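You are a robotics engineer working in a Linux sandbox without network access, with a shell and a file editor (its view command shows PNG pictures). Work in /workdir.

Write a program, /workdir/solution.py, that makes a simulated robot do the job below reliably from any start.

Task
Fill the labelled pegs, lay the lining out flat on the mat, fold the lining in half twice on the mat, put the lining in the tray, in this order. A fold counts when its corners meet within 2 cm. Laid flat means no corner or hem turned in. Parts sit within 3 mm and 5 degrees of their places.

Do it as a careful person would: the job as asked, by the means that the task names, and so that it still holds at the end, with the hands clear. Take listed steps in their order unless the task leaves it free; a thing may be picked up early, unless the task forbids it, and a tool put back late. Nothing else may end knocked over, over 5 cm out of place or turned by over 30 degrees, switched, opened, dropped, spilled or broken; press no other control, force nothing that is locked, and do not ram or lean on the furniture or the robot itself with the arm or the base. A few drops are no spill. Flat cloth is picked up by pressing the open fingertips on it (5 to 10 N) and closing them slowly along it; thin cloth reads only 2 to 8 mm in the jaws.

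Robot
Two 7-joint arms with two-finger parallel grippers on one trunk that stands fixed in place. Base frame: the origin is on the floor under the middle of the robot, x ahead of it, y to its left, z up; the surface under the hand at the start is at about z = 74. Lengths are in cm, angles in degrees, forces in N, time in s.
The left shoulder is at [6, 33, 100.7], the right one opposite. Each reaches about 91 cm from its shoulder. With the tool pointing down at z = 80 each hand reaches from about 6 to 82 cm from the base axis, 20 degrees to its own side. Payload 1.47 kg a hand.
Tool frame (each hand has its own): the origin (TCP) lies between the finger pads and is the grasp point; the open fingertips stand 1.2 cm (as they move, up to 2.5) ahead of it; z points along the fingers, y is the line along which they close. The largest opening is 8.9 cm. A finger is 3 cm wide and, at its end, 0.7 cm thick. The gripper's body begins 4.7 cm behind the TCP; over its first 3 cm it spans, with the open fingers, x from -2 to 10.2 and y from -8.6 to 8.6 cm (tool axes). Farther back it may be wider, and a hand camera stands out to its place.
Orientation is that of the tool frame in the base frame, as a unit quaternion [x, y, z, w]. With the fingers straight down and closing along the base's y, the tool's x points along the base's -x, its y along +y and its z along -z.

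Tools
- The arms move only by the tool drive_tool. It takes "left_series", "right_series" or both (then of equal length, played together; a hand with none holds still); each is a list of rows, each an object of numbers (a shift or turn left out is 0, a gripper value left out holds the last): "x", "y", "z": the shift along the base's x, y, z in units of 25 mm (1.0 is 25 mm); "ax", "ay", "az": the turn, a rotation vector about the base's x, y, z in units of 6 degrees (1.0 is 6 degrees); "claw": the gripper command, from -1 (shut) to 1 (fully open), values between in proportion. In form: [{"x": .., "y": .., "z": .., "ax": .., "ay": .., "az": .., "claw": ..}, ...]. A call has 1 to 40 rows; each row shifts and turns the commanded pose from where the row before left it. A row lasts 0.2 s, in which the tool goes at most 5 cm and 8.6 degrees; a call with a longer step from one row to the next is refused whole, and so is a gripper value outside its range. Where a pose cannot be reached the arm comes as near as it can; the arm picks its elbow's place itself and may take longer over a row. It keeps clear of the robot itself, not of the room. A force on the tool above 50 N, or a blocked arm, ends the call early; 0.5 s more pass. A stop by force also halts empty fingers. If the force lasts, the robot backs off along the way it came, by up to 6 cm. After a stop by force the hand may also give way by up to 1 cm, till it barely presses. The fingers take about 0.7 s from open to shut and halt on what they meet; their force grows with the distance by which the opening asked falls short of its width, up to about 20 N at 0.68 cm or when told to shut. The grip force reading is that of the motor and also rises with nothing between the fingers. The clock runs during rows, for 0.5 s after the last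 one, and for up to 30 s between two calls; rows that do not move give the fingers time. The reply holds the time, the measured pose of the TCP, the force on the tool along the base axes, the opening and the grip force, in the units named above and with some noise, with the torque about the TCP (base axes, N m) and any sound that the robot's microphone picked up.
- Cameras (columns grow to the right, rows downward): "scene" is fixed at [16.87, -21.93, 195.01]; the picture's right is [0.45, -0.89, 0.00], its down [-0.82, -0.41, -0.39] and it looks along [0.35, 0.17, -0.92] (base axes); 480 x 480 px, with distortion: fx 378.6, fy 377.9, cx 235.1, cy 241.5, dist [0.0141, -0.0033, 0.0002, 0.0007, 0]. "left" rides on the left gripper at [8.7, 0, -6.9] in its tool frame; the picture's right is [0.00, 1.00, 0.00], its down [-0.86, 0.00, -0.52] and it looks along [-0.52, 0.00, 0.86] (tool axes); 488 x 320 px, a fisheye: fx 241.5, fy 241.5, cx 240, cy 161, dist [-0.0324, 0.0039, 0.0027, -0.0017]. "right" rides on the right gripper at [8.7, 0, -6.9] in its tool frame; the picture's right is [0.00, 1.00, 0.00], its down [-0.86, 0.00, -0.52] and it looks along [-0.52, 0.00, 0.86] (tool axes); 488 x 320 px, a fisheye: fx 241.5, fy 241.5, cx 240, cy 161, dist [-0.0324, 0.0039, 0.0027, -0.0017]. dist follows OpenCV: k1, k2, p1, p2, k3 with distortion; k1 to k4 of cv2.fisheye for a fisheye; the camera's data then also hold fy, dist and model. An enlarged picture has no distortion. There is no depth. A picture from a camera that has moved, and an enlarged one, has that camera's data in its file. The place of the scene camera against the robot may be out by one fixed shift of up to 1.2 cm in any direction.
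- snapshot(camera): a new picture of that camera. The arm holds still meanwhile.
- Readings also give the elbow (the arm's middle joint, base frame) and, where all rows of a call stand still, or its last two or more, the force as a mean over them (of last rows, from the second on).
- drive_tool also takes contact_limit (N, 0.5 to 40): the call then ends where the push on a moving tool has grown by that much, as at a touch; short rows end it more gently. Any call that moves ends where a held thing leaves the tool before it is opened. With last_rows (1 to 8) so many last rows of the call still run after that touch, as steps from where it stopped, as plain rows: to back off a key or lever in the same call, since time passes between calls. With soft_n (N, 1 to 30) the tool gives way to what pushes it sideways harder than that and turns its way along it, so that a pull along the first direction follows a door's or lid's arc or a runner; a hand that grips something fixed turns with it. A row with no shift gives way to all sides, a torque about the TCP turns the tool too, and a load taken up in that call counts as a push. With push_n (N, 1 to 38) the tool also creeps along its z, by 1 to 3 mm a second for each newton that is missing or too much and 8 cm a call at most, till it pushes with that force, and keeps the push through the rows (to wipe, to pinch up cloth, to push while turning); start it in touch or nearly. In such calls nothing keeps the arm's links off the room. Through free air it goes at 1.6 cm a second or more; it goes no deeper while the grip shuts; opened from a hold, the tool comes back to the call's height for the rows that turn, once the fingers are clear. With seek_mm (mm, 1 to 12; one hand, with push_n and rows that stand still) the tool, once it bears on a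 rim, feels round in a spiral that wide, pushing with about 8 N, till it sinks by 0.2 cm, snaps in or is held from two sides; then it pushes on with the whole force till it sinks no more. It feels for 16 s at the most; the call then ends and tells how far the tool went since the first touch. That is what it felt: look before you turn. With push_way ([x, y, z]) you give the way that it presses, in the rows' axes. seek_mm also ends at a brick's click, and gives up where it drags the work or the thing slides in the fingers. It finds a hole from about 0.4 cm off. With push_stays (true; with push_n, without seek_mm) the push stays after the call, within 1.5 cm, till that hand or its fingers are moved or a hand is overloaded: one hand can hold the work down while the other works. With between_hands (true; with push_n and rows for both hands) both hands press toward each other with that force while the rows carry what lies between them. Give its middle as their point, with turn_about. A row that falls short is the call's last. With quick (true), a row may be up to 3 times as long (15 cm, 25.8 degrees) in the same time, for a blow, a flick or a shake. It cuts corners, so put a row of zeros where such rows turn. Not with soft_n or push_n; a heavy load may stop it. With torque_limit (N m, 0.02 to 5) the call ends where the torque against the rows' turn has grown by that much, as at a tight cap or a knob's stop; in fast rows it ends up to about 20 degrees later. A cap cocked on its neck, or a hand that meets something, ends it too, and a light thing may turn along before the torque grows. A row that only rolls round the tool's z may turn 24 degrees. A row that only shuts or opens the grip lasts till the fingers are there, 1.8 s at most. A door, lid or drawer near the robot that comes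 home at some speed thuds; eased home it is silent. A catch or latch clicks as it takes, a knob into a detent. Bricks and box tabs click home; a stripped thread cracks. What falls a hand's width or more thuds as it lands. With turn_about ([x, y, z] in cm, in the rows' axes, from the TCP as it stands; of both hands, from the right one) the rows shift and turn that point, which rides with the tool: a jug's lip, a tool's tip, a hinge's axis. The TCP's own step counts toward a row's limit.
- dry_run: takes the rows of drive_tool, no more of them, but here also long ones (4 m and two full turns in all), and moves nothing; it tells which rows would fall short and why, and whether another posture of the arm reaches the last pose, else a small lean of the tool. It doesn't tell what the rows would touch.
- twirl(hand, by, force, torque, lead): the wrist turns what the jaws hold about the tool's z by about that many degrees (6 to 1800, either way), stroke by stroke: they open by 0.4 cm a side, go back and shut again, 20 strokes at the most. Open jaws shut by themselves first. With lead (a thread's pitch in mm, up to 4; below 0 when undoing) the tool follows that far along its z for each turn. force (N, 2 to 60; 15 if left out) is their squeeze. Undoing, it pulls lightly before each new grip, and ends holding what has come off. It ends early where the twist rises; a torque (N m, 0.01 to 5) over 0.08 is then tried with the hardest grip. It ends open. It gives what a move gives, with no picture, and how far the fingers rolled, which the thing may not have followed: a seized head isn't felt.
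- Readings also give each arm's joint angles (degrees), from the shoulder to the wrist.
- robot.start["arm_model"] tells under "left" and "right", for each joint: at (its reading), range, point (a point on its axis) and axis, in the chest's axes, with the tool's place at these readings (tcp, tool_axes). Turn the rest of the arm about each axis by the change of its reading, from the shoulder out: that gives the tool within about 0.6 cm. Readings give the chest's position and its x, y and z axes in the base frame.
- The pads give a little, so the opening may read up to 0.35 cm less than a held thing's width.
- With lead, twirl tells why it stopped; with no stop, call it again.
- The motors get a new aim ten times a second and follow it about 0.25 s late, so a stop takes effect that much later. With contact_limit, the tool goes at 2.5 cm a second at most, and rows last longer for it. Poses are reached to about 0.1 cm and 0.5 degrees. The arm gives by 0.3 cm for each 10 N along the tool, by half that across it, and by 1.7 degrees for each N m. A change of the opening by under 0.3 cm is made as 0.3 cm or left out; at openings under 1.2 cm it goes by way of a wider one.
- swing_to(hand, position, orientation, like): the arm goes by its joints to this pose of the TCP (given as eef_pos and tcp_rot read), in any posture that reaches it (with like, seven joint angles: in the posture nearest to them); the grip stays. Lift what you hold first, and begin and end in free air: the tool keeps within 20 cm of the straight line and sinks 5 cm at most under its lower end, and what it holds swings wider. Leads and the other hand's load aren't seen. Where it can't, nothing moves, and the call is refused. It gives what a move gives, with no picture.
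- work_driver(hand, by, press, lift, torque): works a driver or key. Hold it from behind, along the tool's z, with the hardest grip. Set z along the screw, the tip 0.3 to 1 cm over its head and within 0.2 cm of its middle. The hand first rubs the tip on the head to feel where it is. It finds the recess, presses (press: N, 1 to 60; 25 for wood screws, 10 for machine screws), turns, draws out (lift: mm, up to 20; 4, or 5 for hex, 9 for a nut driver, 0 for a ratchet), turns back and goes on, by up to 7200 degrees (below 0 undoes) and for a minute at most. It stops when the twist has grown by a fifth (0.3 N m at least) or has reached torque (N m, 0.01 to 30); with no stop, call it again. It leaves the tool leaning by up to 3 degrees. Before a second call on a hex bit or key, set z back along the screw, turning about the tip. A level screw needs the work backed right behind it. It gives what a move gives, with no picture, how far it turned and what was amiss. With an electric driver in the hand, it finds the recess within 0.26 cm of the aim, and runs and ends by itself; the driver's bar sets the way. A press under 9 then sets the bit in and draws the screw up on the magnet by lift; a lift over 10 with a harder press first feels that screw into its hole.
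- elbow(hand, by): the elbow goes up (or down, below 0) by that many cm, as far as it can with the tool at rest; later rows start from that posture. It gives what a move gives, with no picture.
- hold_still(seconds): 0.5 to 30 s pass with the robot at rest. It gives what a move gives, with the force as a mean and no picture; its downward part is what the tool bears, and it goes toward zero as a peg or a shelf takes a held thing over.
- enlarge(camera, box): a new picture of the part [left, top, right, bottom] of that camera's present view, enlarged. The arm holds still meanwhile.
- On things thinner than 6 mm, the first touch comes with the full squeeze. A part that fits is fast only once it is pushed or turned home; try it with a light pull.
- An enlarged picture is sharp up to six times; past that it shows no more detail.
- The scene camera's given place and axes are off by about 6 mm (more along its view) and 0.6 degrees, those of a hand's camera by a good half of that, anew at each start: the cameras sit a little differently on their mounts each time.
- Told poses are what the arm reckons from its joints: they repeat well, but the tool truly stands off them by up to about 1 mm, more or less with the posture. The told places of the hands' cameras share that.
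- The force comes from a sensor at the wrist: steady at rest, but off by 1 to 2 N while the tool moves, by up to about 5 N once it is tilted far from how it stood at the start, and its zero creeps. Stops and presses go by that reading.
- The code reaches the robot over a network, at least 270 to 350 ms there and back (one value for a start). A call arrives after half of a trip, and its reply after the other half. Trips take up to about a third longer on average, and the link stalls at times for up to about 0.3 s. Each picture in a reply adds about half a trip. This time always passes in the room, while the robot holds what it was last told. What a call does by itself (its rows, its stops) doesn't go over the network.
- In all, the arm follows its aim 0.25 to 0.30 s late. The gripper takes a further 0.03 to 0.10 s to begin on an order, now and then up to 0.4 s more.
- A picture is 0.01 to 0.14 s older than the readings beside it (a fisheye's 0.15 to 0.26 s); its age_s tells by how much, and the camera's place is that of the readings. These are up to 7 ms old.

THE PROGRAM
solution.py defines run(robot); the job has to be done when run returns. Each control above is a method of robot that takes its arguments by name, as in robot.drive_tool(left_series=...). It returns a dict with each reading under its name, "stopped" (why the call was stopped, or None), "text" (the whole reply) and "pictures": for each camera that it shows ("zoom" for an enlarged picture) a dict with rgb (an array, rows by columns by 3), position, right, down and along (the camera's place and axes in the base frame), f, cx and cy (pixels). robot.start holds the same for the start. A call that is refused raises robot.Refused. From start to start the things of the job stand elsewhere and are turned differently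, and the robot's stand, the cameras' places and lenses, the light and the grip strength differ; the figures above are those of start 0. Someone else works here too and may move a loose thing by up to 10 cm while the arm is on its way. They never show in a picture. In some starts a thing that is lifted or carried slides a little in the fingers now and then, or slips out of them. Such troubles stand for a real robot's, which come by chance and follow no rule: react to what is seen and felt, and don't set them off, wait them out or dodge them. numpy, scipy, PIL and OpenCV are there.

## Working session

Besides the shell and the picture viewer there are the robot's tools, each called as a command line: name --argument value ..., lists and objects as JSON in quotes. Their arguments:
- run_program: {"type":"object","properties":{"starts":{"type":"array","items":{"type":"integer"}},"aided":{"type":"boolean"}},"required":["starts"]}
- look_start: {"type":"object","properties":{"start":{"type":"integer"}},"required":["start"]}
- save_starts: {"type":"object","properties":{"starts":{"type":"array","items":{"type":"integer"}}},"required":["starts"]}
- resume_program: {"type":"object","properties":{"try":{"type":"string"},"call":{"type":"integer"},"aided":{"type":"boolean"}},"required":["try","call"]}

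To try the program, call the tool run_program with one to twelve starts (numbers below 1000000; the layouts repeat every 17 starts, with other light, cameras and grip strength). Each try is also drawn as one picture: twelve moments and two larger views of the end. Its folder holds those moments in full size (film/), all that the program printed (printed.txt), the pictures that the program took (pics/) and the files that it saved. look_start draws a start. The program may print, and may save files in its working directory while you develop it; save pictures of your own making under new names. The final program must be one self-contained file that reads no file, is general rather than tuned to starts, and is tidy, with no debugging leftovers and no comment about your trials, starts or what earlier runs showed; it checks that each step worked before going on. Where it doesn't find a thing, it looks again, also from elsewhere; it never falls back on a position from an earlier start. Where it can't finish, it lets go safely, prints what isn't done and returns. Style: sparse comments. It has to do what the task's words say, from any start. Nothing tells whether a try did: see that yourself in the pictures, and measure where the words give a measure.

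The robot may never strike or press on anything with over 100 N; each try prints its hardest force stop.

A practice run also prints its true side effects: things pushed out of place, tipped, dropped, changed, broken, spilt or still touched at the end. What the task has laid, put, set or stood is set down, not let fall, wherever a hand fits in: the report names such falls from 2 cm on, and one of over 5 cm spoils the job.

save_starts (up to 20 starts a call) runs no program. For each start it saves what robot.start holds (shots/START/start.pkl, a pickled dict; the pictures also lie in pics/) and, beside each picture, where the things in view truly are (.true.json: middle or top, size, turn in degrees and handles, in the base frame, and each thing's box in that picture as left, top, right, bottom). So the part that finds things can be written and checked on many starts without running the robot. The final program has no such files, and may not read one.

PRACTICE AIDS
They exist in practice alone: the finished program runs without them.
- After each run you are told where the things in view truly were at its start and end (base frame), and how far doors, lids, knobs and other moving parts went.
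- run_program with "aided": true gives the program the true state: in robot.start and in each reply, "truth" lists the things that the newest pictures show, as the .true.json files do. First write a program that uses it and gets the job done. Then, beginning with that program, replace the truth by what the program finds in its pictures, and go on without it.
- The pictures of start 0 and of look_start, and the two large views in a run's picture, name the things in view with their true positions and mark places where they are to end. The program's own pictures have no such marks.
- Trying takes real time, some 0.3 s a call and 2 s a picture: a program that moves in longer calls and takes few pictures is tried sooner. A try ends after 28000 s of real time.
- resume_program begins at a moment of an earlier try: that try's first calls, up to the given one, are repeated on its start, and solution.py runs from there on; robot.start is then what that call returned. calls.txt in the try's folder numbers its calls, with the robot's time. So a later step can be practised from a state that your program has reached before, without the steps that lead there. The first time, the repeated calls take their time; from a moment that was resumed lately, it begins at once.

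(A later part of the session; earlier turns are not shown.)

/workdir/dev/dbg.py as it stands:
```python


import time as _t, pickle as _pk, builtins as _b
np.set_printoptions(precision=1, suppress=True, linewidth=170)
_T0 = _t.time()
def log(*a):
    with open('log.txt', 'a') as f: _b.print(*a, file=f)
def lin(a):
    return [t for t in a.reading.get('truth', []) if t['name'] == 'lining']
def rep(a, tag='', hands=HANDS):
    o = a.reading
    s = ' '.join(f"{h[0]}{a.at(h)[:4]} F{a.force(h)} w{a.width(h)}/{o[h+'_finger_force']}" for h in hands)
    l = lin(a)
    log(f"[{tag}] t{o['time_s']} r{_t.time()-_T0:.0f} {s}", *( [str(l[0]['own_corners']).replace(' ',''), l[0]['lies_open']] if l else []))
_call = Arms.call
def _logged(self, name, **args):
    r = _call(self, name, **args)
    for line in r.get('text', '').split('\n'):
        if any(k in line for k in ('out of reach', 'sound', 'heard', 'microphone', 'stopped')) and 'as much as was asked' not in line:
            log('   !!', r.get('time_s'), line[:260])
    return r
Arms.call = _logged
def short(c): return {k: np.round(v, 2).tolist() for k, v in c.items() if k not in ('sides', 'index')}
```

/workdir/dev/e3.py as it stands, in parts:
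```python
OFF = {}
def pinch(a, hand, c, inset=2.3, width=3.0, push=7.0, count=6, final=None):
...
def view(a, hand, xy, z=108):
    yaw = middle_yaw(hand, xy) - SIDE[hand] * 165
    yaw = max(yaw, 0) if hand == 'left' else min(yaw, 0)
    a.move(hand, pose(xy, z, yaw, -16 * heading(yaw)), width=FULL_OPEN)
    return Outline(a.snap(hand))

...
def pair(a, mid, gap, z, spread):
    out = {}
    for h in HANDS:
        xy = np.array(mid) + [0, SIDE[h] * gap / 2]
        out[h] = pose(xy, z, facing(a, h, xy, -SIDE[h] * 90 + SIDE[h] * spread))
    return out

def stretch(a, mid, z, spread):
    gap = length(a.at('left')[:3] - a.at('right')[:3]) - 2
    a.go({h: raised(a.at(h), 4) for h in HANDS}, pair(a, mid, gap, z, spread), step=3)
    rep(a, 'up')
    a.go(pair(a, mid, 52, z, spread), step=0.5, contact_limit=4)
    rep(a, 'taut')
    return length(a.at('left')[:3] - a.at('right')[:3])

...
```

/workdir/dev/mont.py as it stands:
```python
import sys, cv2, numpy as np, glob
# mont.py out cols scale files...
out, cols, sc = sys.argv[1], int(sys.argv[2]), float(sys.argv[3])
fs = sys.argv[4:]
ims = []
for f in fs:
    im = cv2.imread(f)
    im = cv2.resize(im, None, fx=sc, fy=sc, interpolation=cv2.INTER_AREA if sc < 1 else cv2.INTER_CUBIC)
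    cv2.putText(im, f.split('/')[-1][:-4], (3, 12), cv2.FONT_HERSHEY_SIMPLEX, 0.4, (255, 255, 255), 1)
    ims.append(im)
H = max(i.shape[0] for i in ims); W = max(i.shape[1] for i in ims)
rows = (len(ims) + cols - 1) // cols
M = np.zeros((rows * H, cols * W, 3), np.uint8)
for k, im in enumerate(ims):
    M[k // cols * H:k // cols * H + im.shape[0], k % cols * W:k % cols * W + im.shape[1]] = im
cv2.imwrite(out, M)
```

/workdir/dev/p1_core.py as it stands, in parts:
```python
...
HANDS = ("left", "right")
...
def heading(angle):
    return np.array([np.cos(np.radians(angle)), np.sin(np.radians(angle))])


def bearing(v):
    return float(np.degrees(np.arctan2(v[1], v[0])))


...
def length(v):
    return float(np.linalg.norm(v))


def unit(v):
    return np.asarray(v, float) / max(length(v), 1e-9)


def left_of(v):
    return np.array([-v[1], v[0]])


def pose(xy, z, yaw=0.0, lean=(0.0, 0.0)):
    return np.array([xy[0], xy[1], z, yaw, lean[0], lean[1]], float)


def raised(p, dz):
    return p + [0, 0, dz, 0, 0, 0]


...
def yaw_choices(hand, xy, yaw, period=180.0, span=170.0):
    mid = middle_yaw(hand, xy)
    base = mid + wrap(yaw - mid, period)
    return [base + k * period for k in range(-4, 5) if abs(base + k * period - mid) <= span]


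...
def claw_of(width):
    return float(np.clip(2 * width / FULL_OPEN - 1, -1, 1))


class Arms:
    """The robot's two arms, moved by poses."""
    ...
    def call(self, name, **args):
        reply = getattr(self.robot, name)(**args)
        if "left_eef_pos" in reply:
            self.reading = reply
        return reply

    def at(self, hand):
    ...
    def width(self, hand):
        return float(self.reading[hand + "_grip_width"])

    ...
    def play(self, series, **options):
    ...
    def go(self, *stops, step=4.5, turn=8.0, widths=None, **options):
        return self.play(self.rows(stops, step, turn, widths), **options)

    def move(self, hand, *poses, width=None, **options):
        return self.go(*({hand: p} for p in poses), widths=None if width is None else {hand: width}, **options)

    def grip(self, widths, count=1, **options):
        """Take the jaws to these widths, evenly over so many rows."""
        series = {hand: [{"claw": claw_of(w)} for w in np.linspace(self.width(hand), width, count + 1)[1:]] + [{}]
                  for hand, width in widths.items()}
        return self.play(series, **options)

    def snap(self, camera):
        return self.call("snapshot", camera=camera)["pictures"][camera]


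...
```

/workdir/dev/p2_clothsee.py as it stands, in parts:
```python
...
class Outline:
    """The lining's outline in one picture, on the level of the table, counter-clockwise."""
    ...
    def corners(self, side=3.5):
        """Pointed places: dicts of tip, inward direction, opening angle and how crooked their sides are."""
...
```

View /workdir/tmp/a.png

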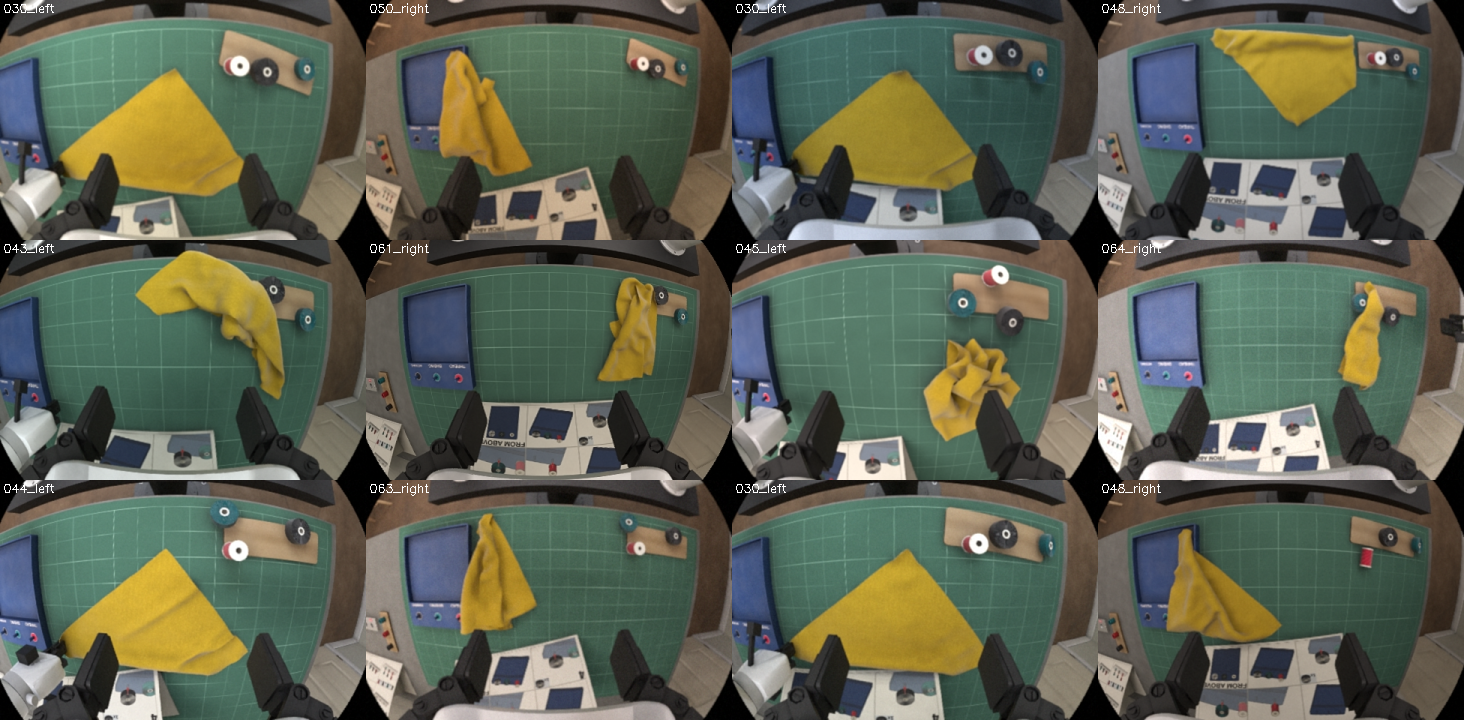

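```bash
cd /workdir; cut -c1-250 runs/009_start3/log.txt | head -24; echo; grep -h "diag\]" runs/009_start{7,5,15}/log.txt | sed 's/.*\[\[/[[/'; echo; grep -v "^{" runs/009_start8/log.txt | cut -c1-230 | head -14;  grep -v "^{" runs/009_start4/log.txt | cut -c1-230 | head -14
```

```text
{'tip': [52.52, 33.57], 'inward': [0.08, -1.0], 'angle': 90.55, 'crooked': 0.03, 'blunt': 0.32}
[pinched] t14.2 r28 l[ 53.   31.1  76.7 184.9] F[-0.1 -1.1  6.6] w0.29/22.5 [[46.0,21.7,74.1],[41.8,11.9,75.4],[58.5,21.3,74.1],[53.0,31.9,74.1]] 0.29
[hang] t21.5 r58 l[ 43.8  -8.  126.6 180. ] F[ 0.2  0.  -0.2] w0.24/21.3 r[ 30.  -40.  100.  -19.8] F[0.1 0.  0.5] w8.89/0.1 [[36.3,-11.6,96.4],[48.4,-14.2,77.5],[42.8,-7.6,91.2],[45.1,-9.0,123.5]] 0.13
length 48.077436046954205
[trailed] t26.7 r75 l[ 44.   34.6  98.  179.8] F[ 0.1 -0.2 -0.1] w0.24/21.8 r[ 30.  -40.  100.  -19.8] F[0.  0.  0.3] w8.89/0.0 [[40.8,30.2,74.1],[48.0,-3.9,74.1],[45.9,19.4,74.1],[44.2,35.5,94.8]] 0.42
{'tip': [47.84, -4.28], 'inward': [0.19, 0.98], 'angle': 80.06, 'crooked': 0.04, 'blunt': 0.6}
[pinched] t37.2 r101 r[ 48.3  -1.9  76.7 -10.7] F[-0.1  0.8  6.6] w0.24/21.8 [[40.9,30.2,74.1],[48.5,-2.4,74.0],[45.9,19.5,74.1],[44.2,35.5,94.8]] 0.42
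[up] t41.1 r114 l[ 28.   20.8 105.  179.9] F[ 0.1 -0.1 -0.1] w0.24/21.9 r[ 27.9 -20.  104.5  -0.5] F[ 0.2  0.2 -0.1] w0.24/22.4 [[20.0,7.1,78.8],[28.2,-20.6,101.2],[28.7,-4.6,78.7],[28.2,21.6,101.8]] 0.37
[taut] t44.4 r124 l[ 28.   25.4 104.9 180.3] F[ 0.1 -3.7 -0.2] w0.24/22.2 r[ 28.1 -24.5 105.    0.3] F[ 0.4  3.3 -0.2] w0.24/21.8 [[25.2,5.3,84.2],[28.4,-25.1,101.7],[31.0,-3.9,83.2],[28.2,26.2,101.7]] 0.38
gap 49.44001301561704
[diag] t57.4 r170 l[ 40.    5.6 100.   -0.1] F[ 0.4  0.2 -0.3] w8.89/0.2 r[ 54.  -24.3  79.   -0.2] F[ 0.2 -0.1  0.1] w0.24/22.0 [[32.7,4.8,75.5],[54.3,-24.8,75.8],[41.1,-4.4,74.1],[55.9,22.3,74.1]] 0.61
{'tip': [62.08, 13.56], 'inward': [-0.95, -0.33], 'angle': 137.31, 'crooked': 0.1, 'blunt': 0.21} 38.67737292738506
{'tip': [32.53, 4.6], 'inward': [0.97, -0.22], 'angle': 99.11, 'crooked': 0.03, 'blunt': 0.3} 35.98536311105661
[pinched] t71.2 r206 l[34.9  4.  76.7 77.1] F[0.  0.2 6.9] w0.11/9.9 [[33.8,4.1,74.0],[54.3,-24.8,75.8],[41.1,-4.4,74.1],[56.4,22.6,74.1]] 0.62
   !! 72.7 stopped in row 3 (left hand): the held thing left the tool; the commanded pose is now the measured one
[up] t72.7 r210 l[35.3  4.2 81.  76.5] F[ 0.   0.  -0.4] w0.0/3.7 r[ 54.1 -24.2  83.6  -1.1] F[ 0.2 -0.2 -0.1] w0.24/22.1 [[31.9,2.9,75.3],[54.3,-24.8,80.3],[41.3,-5.2,74.1],[56.8,22.1,74.1]] 0.62
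[taut] t90.3 r261 l[ 58.2  17.6 110.3  45. ] F[0.3 0.1 0. ] w0.0/3.2 r[ 58.  -34.5 109.6 -45.5] F[ 0.   0.  -0.1] w0.24/21.7 [[45.8,-24.6,74.1],[57.8,-35.1,106.3],[54.5,-41.4,80.4],[63.0,-10.1,74.1]] 0.32
gap 51.63396877276849
   !! 98.5 stopped in row 23 (left hand): the force on the tool passed its limit at 50 N (the readings are from after the stop); the commanded pose is now the measured one
[laid] t98.5 r291 l[31.2 17.2 82.5 45.4] F[-1.4  1.6  4.4] w0.0/3.8 r[ 29.5 -34.2  80.5 -45. ] F[-0.5 -0.4 -0.1] w0.24/21.8 [[37.0,-21.9,74.1],[29.3,-34.9,77.2],[57.4,-34.2,75.7],[61.5,-12.7,74.1]] 0.48
[flat] t107.4 r303 l[ 35.   35.  100.   20.4] F[ 0.2  0.  -0.1] w2.99/0.3 r[ 42.1  -8.6 112.   -0.2] F[ 0.1 -0.3 -0.2] w8.89/0.1 [[37.0,-21.9,74.1],[27.5,-34.9,74.6],[57.4,-34.2,75.6],[61.5,-12.7,74.1]] 0.48
670.3945911073824
{'tip': [27.36, -34.67], 'inward': [0.96, 0.27], 'angle': 114.0, 'crooked': 0.14, 'blunt': 0.41}
{'tip': [29.95, -37.08], 'inward': [0.39, 0.92], 'angle': 136.52, 'crooked': 0.08, 'blunt': 0.15}

[[33.6,3.5,76.8],[54.4,-24.8,75.8],[39.8,-4.5,74.1],[56.5,22.3,74.2]] 0.59
[[32.9,2.6,74.1],[54.4,-24.1,74.1],[38.9,-4.4,74.1],[55.2,21.2,74.2]] 0.55
[[32.9,4.6,75.3],[54.7,-24.3,76.5],[40.2,-5.2,74.1],[57.7,23.7,74.1]] 0.59

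[pinched] t15.8 r55 l[48.  26.7 76.9 50.6] F[ 0.5 -0.5  6.7] w0.8/8.1 [[49.9,27.9,74.1],[45.4,14.7,75.6],[64.9,20.9,74.1],[59.2,33.4,74.1]] 0.26
[hang] t23.6 r85 l[ 43.8  -8.  126.6   0.6] F[ 0.2  0.1 -0.8] w0.28/20.5 r[ 30.  -40.  100.  -20.1] F[ 0.1  0.2 -0.4] w8.88/0.1 [[46.7,-9.6,122.5],[38.9,-9.1,89.2],[50.3,-9.1,82.3],[47.9,-3.8,105.5]] 0.09
length 41.42543835220107
[trailed] t29.1 r105 l[44.  34.6 92.8 -0.5] F[ 0.4  0.1 -0.6] w0.28/19.9 r[ 30.  -40.  100.  -20.1] F[ 0.   0.  -0.8] w8.88/0.1 [[45.3,34.4,87.5],[37.3,8.5,74.1],[48.7,-1.4,74.1],[48.1,31.8,74.1]] 0.42
[pinched] t39.0 r144 r[47.7  0.6 76.6 24.1] F[-0.1 -0.   6.2] w0.12/20.2 [[45.3,34.3,87.5],[37.4,8.4,74.3],[48.1,0.1,74.1],[48.1,31.8,74.1]] 0.41
[hang] t47.2 r180 l[ 30.   40.  100.   19.9] F[ 0.3  0.2 -0.2] w8.84/0.0 r[ 44.    7.8 126.5  -0.1] F[ 0.8 -0.1 -0.9] w0.08/20.1 [[40.8,11.0,75.2],[37.0,11.6,95.7],[41.9,6.2,123.8],[39.5,4.0,86.5]] 0.08
length 53.93012987310378
   !! 49.9 stopped in row 7 (right hand): the held thing left the tool; the commanded pose is now the measured one
[trailed] t49.9 r191 l[ 30.   40.  100.   19.9] F[ 0.3  0.2 -0.1] w8.84/0.0 r[ 43.8  -5.6 117.6   0. ] F[-0.1  0.7 -0.5] w0.0/15.5 [[41.1,12.9,74.1],[35.4,-1.6,74.1],[30.1,-15.1,74.1],[40.1,-8.1,74.1]] 0.24
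[pinched] t61.5 r219 l[40.  10.6 76.7 12.7] F[0.8 0.8 6.6] w0.08/20.3 [[41.4,11.3,74.0],[35.4,-1.6,74.1],[30.1,-15.1,74.1],[40.1,-8.0,74.1]] 0.23
[up] t64.9 r235 l[ 27.9  21.7 104.7   0.2] F[ 0.7  0.1 -0.5] w0.08/19.7 r[ 28.  -20.6 105.   -0.1] F[ 0.8 -0.4 -0.2] w0.0/15.4 [[29.4,22.9,99.0],[30.4,8.0,74.1],[35.8,-5.6,74.1],[30.9,16.2,75.0]] 0.23
[taut] t67.7 r246 l[ 28.   26.4 105.1  -0.3] F[ 0.5  0.  -0.5] w0.08/19.8 r[ 28.1 -25.5 105.   -0. ] F[ 0.7 -0.5  0. ] w0.0/15.1 [[29.7,27.6,99.5],[29.9,10.0,74.1],[34.5,-3.7,74.1],[30.5,19.7,74.9]] 0.24
gap 51.44016268746181
[diag] t77.3 r284 l[40.   5.5 99.9  0. ] F[ 0.3  0.2 -0.4] w8.84/0.1 r[ 54.  -25.2  79.   -0.1] F[ 1.  -0.1  0.3] w0.0/14.9 [[51.7,27.8,75.2],[28.7,11.1,74.1],[29.8,-2.9,74.1],[29.5,18.7,74.9]] 0.3
[pinched] t15.9 r47 l[61.  23.6 76.7 65. ] F[-1.2  0.9  6.8] w0.64/2.8 [[46.3,34.2,74.1],[39.2,22.3,75.5],[60.6,26.9,74.1],[50.5,40.7,74.1]] 0.28
   !! 17.6 stopped in row 4 (left hand): the held thing left the tool; the commanded pose is now the measured one
[hang] t19.5 r54 l[60.9 23.5 86.6 65.3] F[0.2 0.2 0.1] w0.0/17.8 r[ 33.  -37.  101.2 -14.2] F[-0.3 -0.1  0. ] w8.9/0.1 [[46.3,34.2,74.1],[39.2,22.3,75.5],[60.1,27.1,74.1],[50.5,40.7,74.1]] 0.29
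length 18.04903481132787
[trailed] t26.0 r66 l[ 44.   16.   81.9 180. ] F[0.4 0.  0.1] w0.0/17.6 r[ 33.  -37.1 101.2 -14.2] F[-0.3 -0.4  0. ] w8.9/0.1 [[46.3,34.2,74.1],[39.2,22.3,75.5],[60.1,27.1,74.1],[50.5,40.7,74.1]] 0.29
   !! 31.0 right hand out of reach, approached as far as the arm can: row 6 (row 6: the arm would meet the other arm; short by 4.2 cm and 3.0 degrees)
   !! 32.1 right hand out of reach, approached as far as the arm can: row 1 (row 1: the arm would meet the other arm; short by 0.4 cm and 0.0 degrees)
   !! 33.2 right hand out of reach, approached as far as the arm can: row 1 (row 1: the arm would meet the other arm; short by 0.5 cm and 0.0 degrees)
[pinched] t36.7 r81 r[46.5  7.1 90.  -9.9] F[ 0.5 -1.7  1.8] w0.0/23.0 [[46.3,34.2,74.1],[39.2,22.3,75.5],[60.1,27.1,74.1],[50.5,40.7,74.1]] 0.29
[hang] t48.0 r90 l[ 30.1  39.9 100.   20.1] F[ 0.   0.1 -0.6] w8.9/0.0 r[ 43.9   8.  126.9  -0.2] F[-0.2 -0.3  0.3] w0.0/22.7 [[46.3,34.2,74.1],[39.2,22.3,75.5],[60.1,27.1,74.1],[50.5,40.7,74.1]] 0.29
length 98.58803730624487
[trailed] t54.1 r101 l[ 30.1  39.9 100.   20.1] F[-0.3  0.  -1. ] w8.9/0.1 r[ 44.  -34.6  98.    0.2] F[-0.1  0.   0. ] w0.0/22.3 [[46.3,34.2,74.1],[39.2,22.3,75.5],[60.1,27.1,74.1],[50.5,40.7,74.1]] 0.29
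[pinched] t68.2 r133 l[ 50.4  38.6  76.7 182.4] F[-0.2 -0.5  6.1] w0.0/22.8 [[46.0,34.7,74.1],[39.3,22.3,75.5],[60.3,27.5,74.1],[50.9,41.7,74.1]] 0.3
[up] t71.9 r142 l[ 27.9  47.8 104.7 179.8] F[-0.1  0.  -0.2] w0.0/23.0 r[ 28.  -26.7 105.    0.2] F[-0.4 -0.1  0.1] w0.0/22.9 [[46.0,34.7,74.1],[39.3,22.3,75.5],[60.3,27.5,74.1],[50.8,41.8,74.1]] 0.3
```

```bash
cd /workdir/dev; grep -n snapshot ../runs/009_start3/calls.txt | tr '\n' ';'; sed -n '1,/^def run/p' e3.py | head -n -1 > lib3.py; cat > e4.py <<'EOF'
def run(robot):
    a = Arms(robot)
    OFF['right'] = -90
    edge=-29.5
    o = Outline(a.snap('left'))
    A = a.at('right')[:2]
    c = min(o.corners(), key=lambda c: abs(length(c['tip'] - A) - 38) + 0.2 * abs(c['angle'] - 90))
    pinch(a, 'left', c, 3.2, 4.0, final=-45)
    yc = edge + 20
    gap = stretch(a, [58, yc], 112, 45) - 0.5
    log('gap', gap)
    a.call('hold_still', seconds=1)
    rep(a,'hang')
    a.snap('scene')
    a.go(pair(a, [40, yc], gap, 90, 45), pair(a, [27, yc], gap, 78, 45), pair(a, [25.5, yc], gap, 76.9, 45), step=2)
    rep(a, 'laid')
    a.snap('left');a.snap('right')
    a.grip({'left': 4, 'right': 4}, 3)
    a.go({h: raised(a.at(h), 6) for h in HANDS})
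    a.move('left', pose([35, 35], 100, 20))
    o = view(a, 'right', [42, yc], 112)
    rep(a, 'flat')
    log(o.area)
    for c in o.corners(): log(short(c))
    print(open('log.txt').read()[-1800:])
EOF
cat p1_core.py p2_clothsee.py dbg.py lib3.py e4.py > ../solution.py
```

```text
2:2 2.5 s snapshot;8:8 21.9 s snapshot;11:11 29.3 s snapshot;17:17 44.7 s snapshot;22:22 57.7 s snapshot;30:30 92.4 s snapshot;36:36 107.8 s snapshot;
```

resume_program --try "009_start3" --call 22 --aided true

```text
start 3: the program ran to its end; ended at 105 s after 17 calls; force stops 1, the hardest at 54 N; side effects: none; picture: runs/010_start3/film.png
truly, at the start (base frame, cm): spool of red thread middle [31.9, 15.8, 77.3], turned -26.0 degrees; roll of teal binding middle [30.7, 33.3, 75.8], turned 163.0 degrees; roll of black webbing middle [32.5, 22.4, 76.0], turned -97.0 degrees; lining middle [49.7, 19.2, 76.0], its own corners [[46.0, 21.7, 74.1], [41.8, 11.9, 75.5], [58.5, 20.6, 74.1], [52.6, 33.5, 74.1]], 28% lying open; mat top [54.5, -8.0, 74.0], turned -90.0 degrees; tray top [37.7, -42.0, 74.5], turned -90.0 degrees; trimmings board middle [30.6, 25.6, 74.4], turned -102.0 degrees; leaflet middle [77.5, -13.3, 87.3], turned -72.0 degrees; tray middle [41.5, -42.0, 76.5], turned -90.0 degrees
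truly, at the end (base frame, cm): spool of red thread middle [31.9, 15.7, 77.3], turned -25.0 degrees; roll of teal binding middle [30.7, 33.3, 75.8], turned 163.0 degrees; roll of black webbing middle [32.5, 22.4, 76.0], turned -97.0 degrees; lining middle [47.7, -31.3, 76.4], its own corners [[47.6, -25.1, 74.2], [27.1, -35.9, 74.6], [47.2, -37.8, 76.8], [62.5, -15.7, 74.1]], 45% lying open; mat top [54.5, -8.0, 74.0], turned -90.0 degrees; tray top [37.7, -42.0, 74.5], turned -90.0 degrees; trimmings board middle [30.6, 25.5, 74.4], turned -102.0 degrees
4.1],[54.3,-24.8,75.8],[41.1,-4.4,74.1],[56.6,22.7,74.1]] 0.62
   !! 68.8 stopped in row 3 (left hand): the held thing left the tool; the commanded pose is now the measured one
[up] t68.8 r198 l[36.6  3.9 81.7 76.2] F[ 0.2 -0.2 -0.2] w0.0/17.8 r[ 54.1 -24.3  84.2  -1.9] F[ 0.  -0.1 -0.2] w0.24/21.9 [[32.1,2.6,75.2],[54.4,-24.9,81.0],[41.4,-5.5,74.1],[56.8,21.9,74.1]] 0.62
[taut] t86.4 r243 l[ 57.9  16.5 111.7  45.5] F[0.1 0.1 0. ] w0.0/17.3 r[ 58.  -35.3 111.9 -44.7] F[ 0.1 -0.1 -0.3] w0.24/21.7 [[52.3,-27.3,74.8],[57.8,-35.9,108.6],[53.7,-41.3,82.8],[63.4,-13.7,74.1]] 0.27
gap 51.330614505328796
[hang] t88.2 r246 l[ 57.9  16.5 111.7  45.5] F[0.1 0.  0.1] w0.0/17.6 r[ 58.  -35.3 111.9 -44.7] F[-0.1 -0.1 -0.2] w0.24/22.0 [[52.3,-27.3,74.8],[57.8,-35.9,108.6],[53.7,-40.7,82.7],[63.4,-13.7,74.1]] 0.27
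   !! 94.9 stopped in row 24 (left hand): the force on the tool passed its limit at 54 N (the readings are from after the stop); the commanded pose is now the measured one
[laid] t94.9 r271 l[31.2 16.  82.5 45.3] F[-0.9  1.3  3.7] w0.0/18.1 r[ 29.6 -35.1  80.5 -44.7] F[-0.5  0.  -0.8] w0.24/22.0 [[47.6,-25.1,74.2],[29.4,-35.7,77.1],[47.2,-37.8,76.8],[62.5,-15.7,74.1]] 0.43
[flat] t104.4 r289 l[35.  35.  99.9 20.3] F[ 0.  -0.1  0.1] w4.0/0.0 r[ 42.   -9.4 112.2   0.2] F[-0.3  0.3  0.6] w8.89/0.1 [[47.6,-25.1,74.2],[27.1,-35.9,74.6],[47.2,-37.8,76.8],[62.5,-15.7,74.1]] 0.45
620.7207286257526
{'tip': [29.0, -38.39], 'inward': [0.59, 0.81], 'angle': 137.64, 'crooked': 0.08, 'blunt': 0.06}
{'tip': [62.71, -15.27], 'inward': [-0.36, -0.93], 'angle': 100.61, 'crooked': 0.03, 'blunt': 0.39}
{'tip': [40.09, -24.78], 'inward': [0.94, -0.35], 'angle': 88.78, 'crooked': 0.03, 'blunt': 0.4}
{'tip': [28.61, -32.05], 'inward': [0.57, -0.82], 'angle': 104.47, 'crooked': 0.14, 'blunt': 0.65}
```

```bash
cd /workdir; python3 dev/mont.py tmp/a.png 4 0.75 $(ls runs/010_start3/pics/*.png | tail -4)
```

```text
(no output)
```

View /workdir/tmp/a.png

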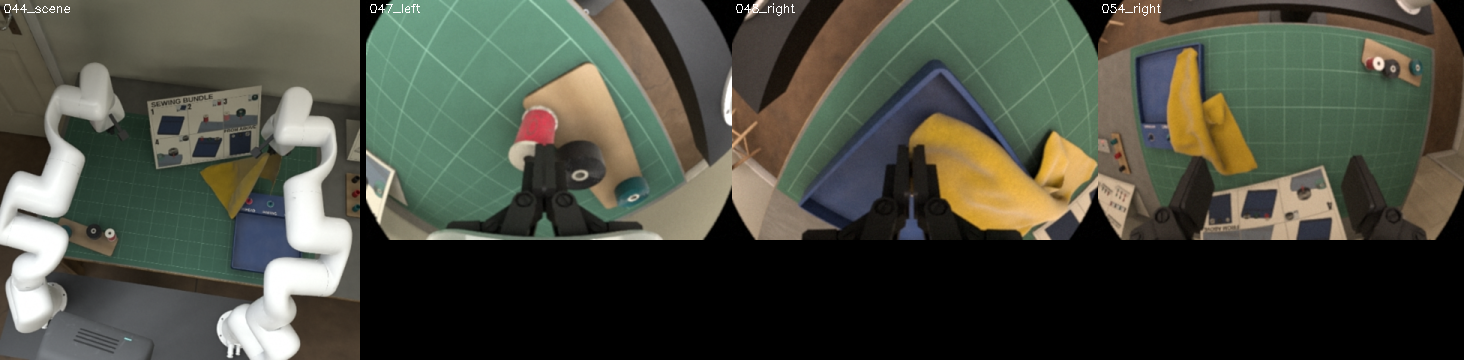

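```bash
cd /workdir; head -2 runs/010_start3/log.txt; grep -h -A2 "pinched" runs/009_start{7,5,15}/log.txt | grep -B1 -A1 '!!' | cut -c1-200; grep -h "pinched" runs/009_start7/log.txt; python3 - <<'EOF'
import cv2,glob
f='runs/009_start3/pics/030_left.png'
im=cv2.imread(f)[40:260,120:360]
f='runs/009_start7/pics/030_left.png'
im2=cv2.imread(f)[40:260,120:360]
cv2.imwrite('tmp/a.png',cv2.resize(cv2.hconcat([im,im2]),None,fx=2.5,fy=2.5,interpolation=cv2.INTER_CUBIC))
EOF
```

```text
[pinched] t67.4 r193 l[35.8  3.7 76.7 77.3] F[-0.5  0.1  6.8] w0.0/17.4 [[34.6,4.0,74.1],[54.3,-24.8,75.8],[41.1,-4.4,74.1],[56.6,22.7,74.1]] 0.62
   !! 68.8 stopped in row 3 (left hand): the held thing left the tool; the commanded pose is now the measured one
[pinched] t14.1 r28 l[ 61.   28.6  76.6 183.7] F[ 0.  -1.1  6.5] w0.23/27.5 [[54.6,20.3,74.1],[49.0,11.5,75.2],[68.9,13.7,74.1],[62.1,29.0,74.0]] 0.27
[pinched] t37.0 r102 r[41.6  0.1 76.6 -2.4] F[-0.   0.3  6.6] w0.23/27.8 [[43.1,17.2,74.1],[42.1,-0.5,74.0],[46.7,8.2,74.2],[45.1,35.3,91.5]] 0.36
[pinched] t71.6 r216 l[58.8 13.4 76.6 98.1] F[-0.2 -0.2  6.8] w0.39/3.9 [[33.6,3.5,76.8],[54.4,-24.8,75.8],[39.9,-4.3,74.1],[57.6,22.3,74.1]] 0.59
```

View /workdir/tmp/a.png

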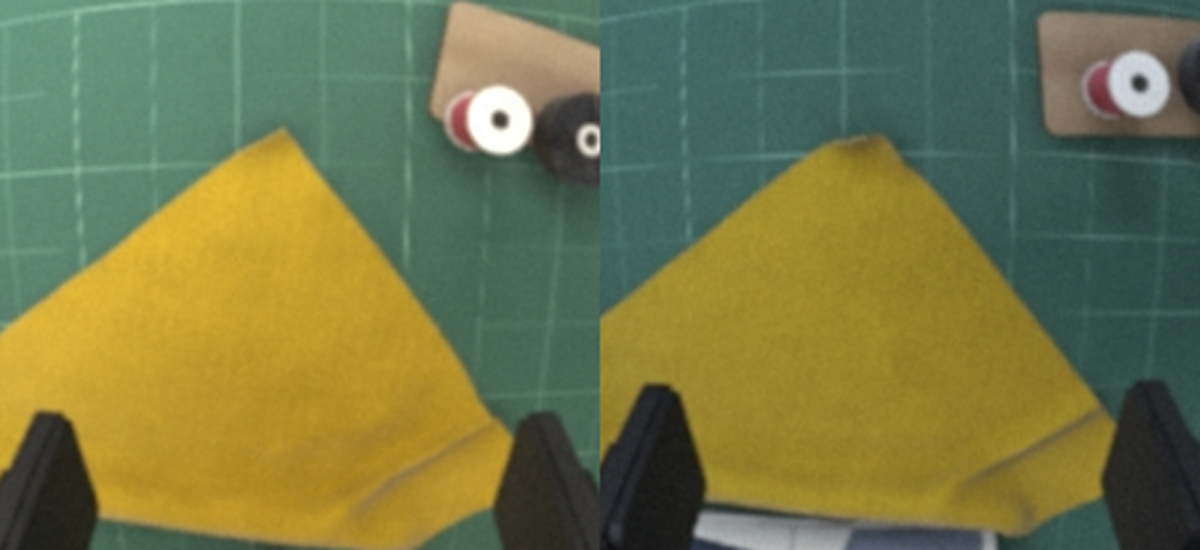

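```bash
cd /workdir/dev; cat > e4.py <<'EOF'
def run(robot):
    a = Arms(robot)
    tip=np.array([32.6,4.7]); inw=unit([0.97,-0.22])
    xy=tip+3.2*inw; yaw=77; hand='left'
    a.move(hand, pose(xy,84,yaw), pose(xy, 77.4, yaw), width=4)
    a.move(hand, pose(xy, 75.0, yaw), step=0.5, contact_limit=3)
    rep(a,'touch',[hand]); log(a.at(hand)[4:], a.reading['left_torque'])
    for w in (4,3.3,2.6,1.9,1.2,0):
        a.play({hand: [{}]+[{"claw": claw_of(w)}]+[{}]}, push_n=7, push_stays=True)
        rep(a,str(w),[hand]); log(a.at(hand)[4:], a.reading['left_torque'])
        a.call('enlarge',camera=hand,box=[150,130,340,290])
    print(open('log.txt').read()[-1800:])
EOF
cat p1_core.py p2_clothsee.py dbg.py lib3.py e4.py > ../solution.py
```

```text
(no output)
```

resume_program --try "009_start3" --call 22 --aided true

```text
start 3: the program ran to its end; ended at 76 s after 14 calls; force stops 0; side effects: bundle lining is still touched; picture: runs/011_start3/film.png
truly, at the start (base frame, cm): spool of red thread middle [31.9, 15.8, 77.3], turned -26.0 degrees; roll of teal binding middle [30.7, 33.3, 75.8], turned 163.0 degrees; roll of black webbing middle [32.5, 22.4, 76.0], turned -97.0 degrees; lining middle [49.7, 19.2, 76.0], its own corners [[46.0, 21.7, 74.1], [41.8, 11.9, 75.5], [58.5, 20.6, 74.1], [52.6, 33.5, 74.1]], 28% lying open; mat top [54.5, -8.0, 74.0], turned -90.0 degrees; tray top [37.7, -42.0, 74.5], turned -90.0 degrees; trimmings board middle [30.6, 25.6, 74.4], turned -102.0 degrees; leaflet middle [77.5, -13.3, 87.3], turned -72.0 degrees; tray middle [41.5, -42.0, 76.5], turned -90.0 degrees
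truly, at the end (base frame, cm): spool of red thread middle [31.9, 15.8, 77.3], turned -26.0 degrees; roll of teal binding middle [30.7, 33.3, 75.8], turned 163.0 degrees; roll of black webbing middle [32.5, 22.4, 76.0], turned -97.0 degrees; lining middle [50.7, -1.4, 74.6], its own corners [[34.5, 4.0, 74.1], [54.3, -24.8, 75.8], [41.1, -4.4, 74.1], [56.7, 22.8, 74.1]], 62% lying open; mat top [54.5, -8.0, 74.0], turned -90.0 degrees; tray top [37.7, -42.0, 74.5], turned -90.0 degrees; tray middle [41.5, -42.0, 76.5], turned -90.0 degrees; trimmings board middle [30.6, 25.6, 74.4], turned -102.0 degrees; leaflet middle [77.5, -13.3, 87.3], turned -72.0 degrees
[touch] t62.7 r11 l[35.8  4.  76.6 76.8] F[ 0.2 -0.3  1.6] w4.0/0.2 [[32.2,4.6,74.1],[54.3,-24.8,75.8],[41.1,-4.4,74.1],[55.9,22.3,74.1]] 0.61
[-0.2 -0.3] [0.01, 0.05, 0.0]
[4] t64.2 r14 l[35.8  4.  76.6 76.8] F[-0.7  1.   6.5] w4.05/1.1 [[32.2,4.6,74.1],[54.3,-24.8,75.8],[41.1,-4.4,74.1],[55.9,22.3,74.1]] 0.61
[-0.3 -0.2] [0.04, 0.11, -0.02]
[3.3] t66.3 r19 l[35.8  3.9 76.7 76.8] F[-1.2  0.6  7.2] w3.17/1.7 [[32.6,4.4,74.1],[54.3,-24.8,75.8],[41.1,-4.4,74.1],[55.9,22.3,74.1]] 0.61
[-0.  -0.3] [0.02, 0.15, 0.0]
[2.6] t68.4 r24 l[35.8  3.9 76.7 76.8] F[-0.9  0.1  7.2] w2.64/1.3 [[32.9,4.4,74.0],[54.3,-24.8,75.8],[41.1,-4.4,74.1],[56.0,22.3,74.1]] 0.61
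[-0.2  0. ] [0.01, 0.08, -0.01]
[1.9] t70.6 r29 l[35.8  3.9 76.7 76.8] F[-1.1  0.3  7.3] w1.87/1.1 [[33.5,4.2,74.0],[54.3,-24.8,75.8],[41.1,-4.4,74.1],[56.1,22.4,74.1]] 0.61
[-0.  -0.2] [0.01, 0.13, -0.01]
[1.2] t72.7 r34 l[35.7  3.9 76.7 76.8] F[-1.1  0.2  7.1] w1.17/0.9 [[33.9,4.1,74.0],[54.3,-24.8,75.8],[41.1,-4.4,74.1],[56.5,22.6,74.1]] 0.62
[-0.  -0.3] [0.06, 0.1, 0.0]
[0] t75.3 r40 l[35.8  3.9 76.7 76.8] F[-0.9  0.6  6.8] w0.15/22.1 [[34.5,4.0,74.1],[54.3,-24.8,75.8],[41.1,-4.4,74.1],[56.7,22.8,74.1]] 0.62
[-0.3  0. ] [0.06, 0.06, -0.02]
```

```bash
cd /workdir; python3 dev/mont.py tmp/a.png 3 0.8 $(ls runs/011_start3/pics/*zoom.png | tail -6)
```

```text
(no output)
```

View /workdir/tmp/a.png

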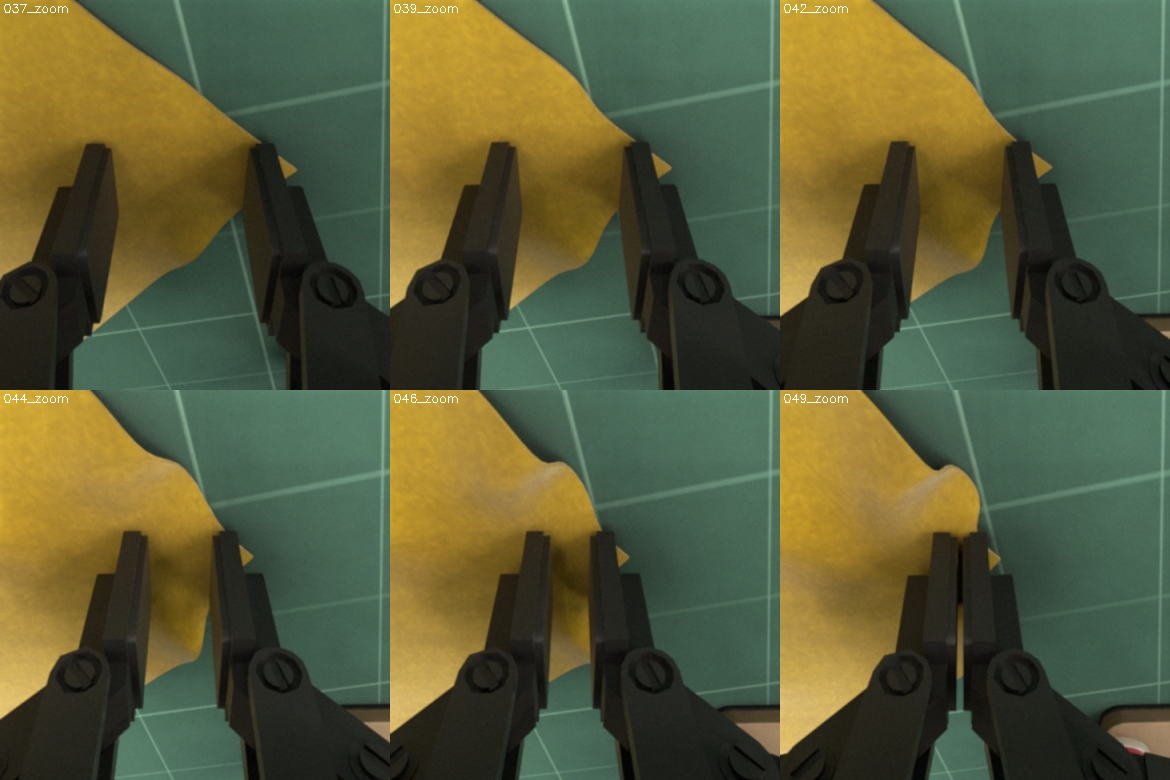

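```bash
cd /workdir/dev; cat >> lib3.py <<'EOF'
def pin(a, hand, xy, yaw, width, push=7.0, count=4):
    a.move(hand, pose(xy, min(a.at(hand)[2], 88), yaw), pose(xy, 77.2, yaw), width=width)
    a.move(hand, pose(xy, 75.0, yaw), step=0.5, contact_limit=3)
    a.play({hand: [{}] + [{"claw": claw_of(w)} for w in np.linspace(width, 0, count + 1)[1:]] + [{}]}, push_n=push)
def trial(a, hand, k, inw, rel, ins, side, w, push=7.0, count=4, zoom=True):
    tip=np.array(lin(a)[0]['own_corners'][k][:2])
    cl=heading(bearing(inw)+rel)
    other=left_of(cl)*np.sign(left_of(cl)@inw+1e-6)
    xy=tip+ins*cl+side*other
    yaw=min(yaw_choices(hand,xy,bearing(cl)+90),key=lambda y:abs(y-a.at(hand)[3]))
    pin(a,hand,xy,yaw,w,push,count)
    w0=a.width(hand); p=a.at(hand)
    if zoom: a.call('enlarge',camera=hand,box=[130,110,360,290])
    a.move(hand,raised(p,4),step=2)
    c1=np.array(lin(a)[0]['own_corners'][k])-a.at(hand)[:3]; w1=a.width(hand)
    a.move(hand,raised(p,0.1),step=2)
    a.grip({hand:w},2)
    a.move(hand,raised(p,5))
    c2=np.array(lin(a)[0]['own_corners'][k])
    if zoom: a.call('enlarge',camera=hand,box=[130,70,360,250])
    log(f'k{k} rel{rel} ins{ins} side{side} w{w}: grip {w0} {w1} corner rel tcp {c1} after {c2-[*tip,74.1]} t{a.reading["time_s"]} r{_t.time()-_T0:.0f}')
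EOF
cat > e4.py <<'EOF'
def run(robot):
    a = Arms(robot)
    inw=unit([0.97,-0.22])
    a.move('left',pose([36,4],85,77))
    trial(a,'left',0,inw,0,3.8,0,6)
    trial(a,'left',0,inw,45,3.2,1.8,5)
    trial(a,'left',0,inw,-45,3.2,1.8,5)
    trial(a,'left',0,inw,90,0,3,4)
    print(open('log.txt').read()[-1800:])
EOF
cat p1_core.py p2_clothsee.py dbg.py lib3.py e4.py > ../solution.py
```

```text
(no output)
```

resume_program --try "009_start3" --call 22 --aided true

```text
start 3: the program ran to its end; ended at 142 s after 37 calls; force stops 0; side effects: bundle lining is still touched; picture: runs/012_start3/film.png
truly, at the start (base frame, cm): spool of red thread middle [31.9, 15.8, 77.3], turned -26.0 degrees; roll of teal binding middle [30.7, 33.3, 75.8], turned 163.0 degrees; roll of black webbing middle [32.5, 22.4, 76.0], turned -97.0 degrees; lining middle [49.7, 19.2, 76.0], its own corners [[46.0, 21.7, 74.1], [41.8, 11.9, 75.5], [58.5, 20.6, 74.1], [52.6, 33.5, 74.1]], 28% lying open; mat top [54.5, -8.0, 74.0], turned -90.0 degrees; tray top [37.7, -42.0, 74.5], turned -90.0 degrees; trimmings board middle [30.6, 25.6, 74.4], turned -102.0 degrees; leaflet middle [77.5, -13.3, 87.3], turned -72.0 degrees; tray middle [41.5, -42.0, 76.5], turned -90.0 degrees
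truly, at the end (base frame, cm): spool of red thread middle [31.9, 15.8, 77.3], turned -26.0 degrees; roll of teal binding middle [30.7, 33.3, 75.8], turned 163.0 degrees; roll of black webbing middle [32.5, 22.4, 76.0], turned -97.0 degrees; lining middle [49.9, -2.0, 74.6], its own corners [[30.8, 2.5, 75.0], [54.3, -24.8, 75.8], [41.1, -4.5, 74.1], [53.1, 22.1, 74.1]], 62% lying open; mat top [54.5, -8.0, 74.0], turned -90.0 degrees; tray top [37.7, -42.0, 74.5], turned -90.0 degrees; tray middle [41.5, -42.0, 76.5], turned -90.0 degrees; trimmings board middle [30.6, 25.6, 74.4], turned -102.0 degrees; leaflet middle [77.5, -13.3, 87.3], turned -72.0 degrees
k0 rel0 ins3.8 side0 w6: grip 0.73 0.24 corner rel tcp [-0.2 -0.7 -4.1] after [ 3.4 -1.5  0. ] t79.7 r57
k0 rel45 ins3.2 side1.8 w5: grip 0.44 0.2 corner rel tcp [-4.1  0.4 -6.3] after [-1.3  0.   0. ] t99.5 r104
k0 rel-45 ins3.2 side1.8 w5: grip 0.53 0.48 corner rel tcp [-5.3 -2.2 -4.3] after [-4.1 -0.4  0. ] t123.0 r159
k0 rel90 ins0 side3 w4: grip 0.33 0.33 corner rel tcp [-2.6  0.5 -1.2] after [ 0.1 -0.4  0.9] t141.2 r196
```

```bash
cd /workdir; python3 dev/mont.py tmp/a.png 4 0.7 $(ls runs/012_start3/pics/*zoom.png | tail -8)
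```

```text
(no output)
```

View /workdir/tmp/a.png

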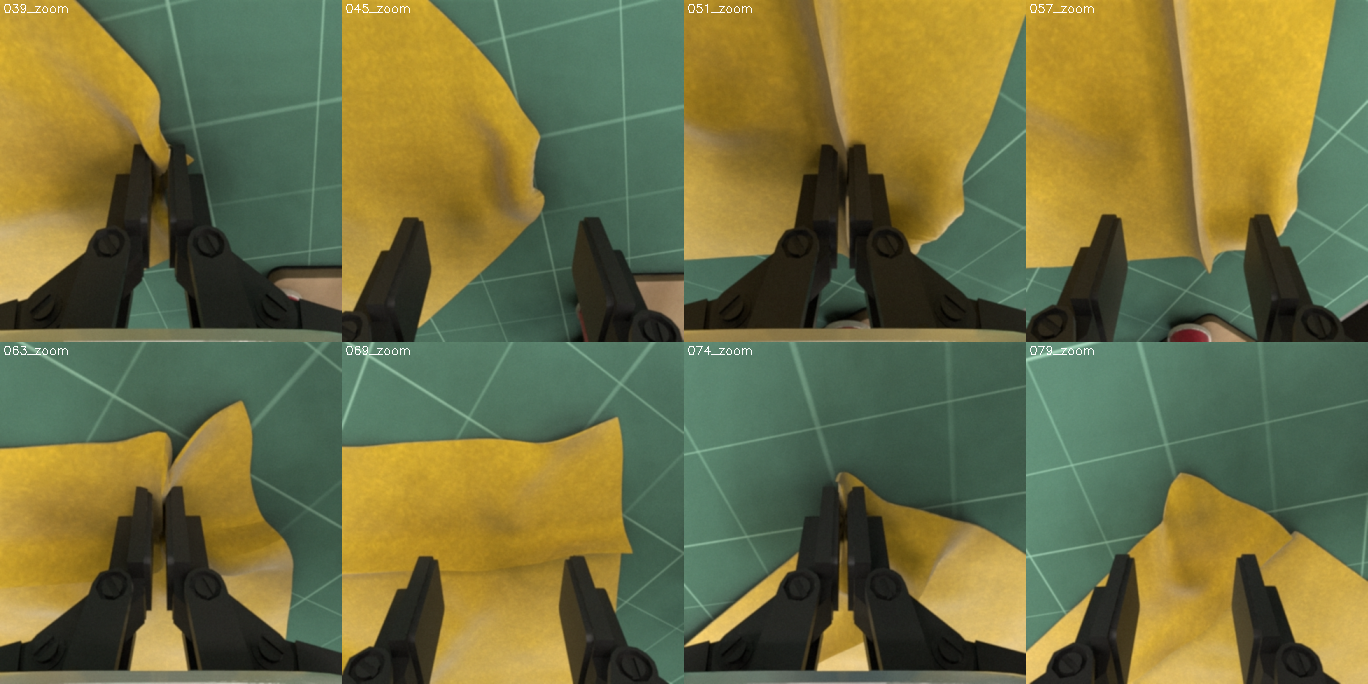

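```bash
cd /workdir/dev; tail -12 ../runs/012_start3/calls.txt | tr '\n' ';'; cat > e4.py <<'EOF'
def run(robot):
    a = Arms(robot)
    inw=unit([0.97,-0.22]); OFF['right'] = -90; edge=-29.5
    tip=np.array([32.3,4.6])
    pin(a,'left',tip+2.8*inw,bearing(inw),4.5,count=3)
    OFF['left']=0
    rep(a,'pinched')
    yc = edge + 20
    a.go({h: raised(a.at(h), 4) for h in HANDS})
    OFF['left']=25
    gap = stretch(a, [58, yc], 112, 45) - 0.5
    log('gap', gap)
    a.call('hold_still', seconds=1)
    rep(a,'hang')
    a.snap('scene')
    if gap>42: return
    a.go(pair(a, [40, yc], gap, 90, 45), pair(a, [27, yc], gap, 78, 45), pair(a, [25.5, yc], gap, 76.9, 45), step=2)
    rep(a, 'laid')
    a.snap('left');a.snap('right')
    a.grip({'left': 4, 'right': 4}, 2)
    a.go({h: raised(a.at(h), 6) for h in HANDS})
    a.move('left', pose([35, 35], 100, 20))
    o = view(a, 'right', [42, yc], 112)
    rep(a, 'flat')
    log(o.area)
    for c in o.corners(): log(short(c))
    print(open('log.txt').read()[-1800:])
EOF
cat p1_core.py p2_clothsee.py dbg.py lib3.py e4.py > ../solution.py
```

```text
48 121.7 s drive_tool;49 123.0 s drive_tool;50 123.3 s enlarge;51 125.9 s drive_tool;52 127.3 s drive_tool;53 135.1 s drive_tool;54 135.4 s enlarge;55 136.8 s drive_tool;56 138.1 s drive_tool;57 139.9 s drive_tool;58 141.2 s drive_tool;59 141.5 s enlarge;
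```

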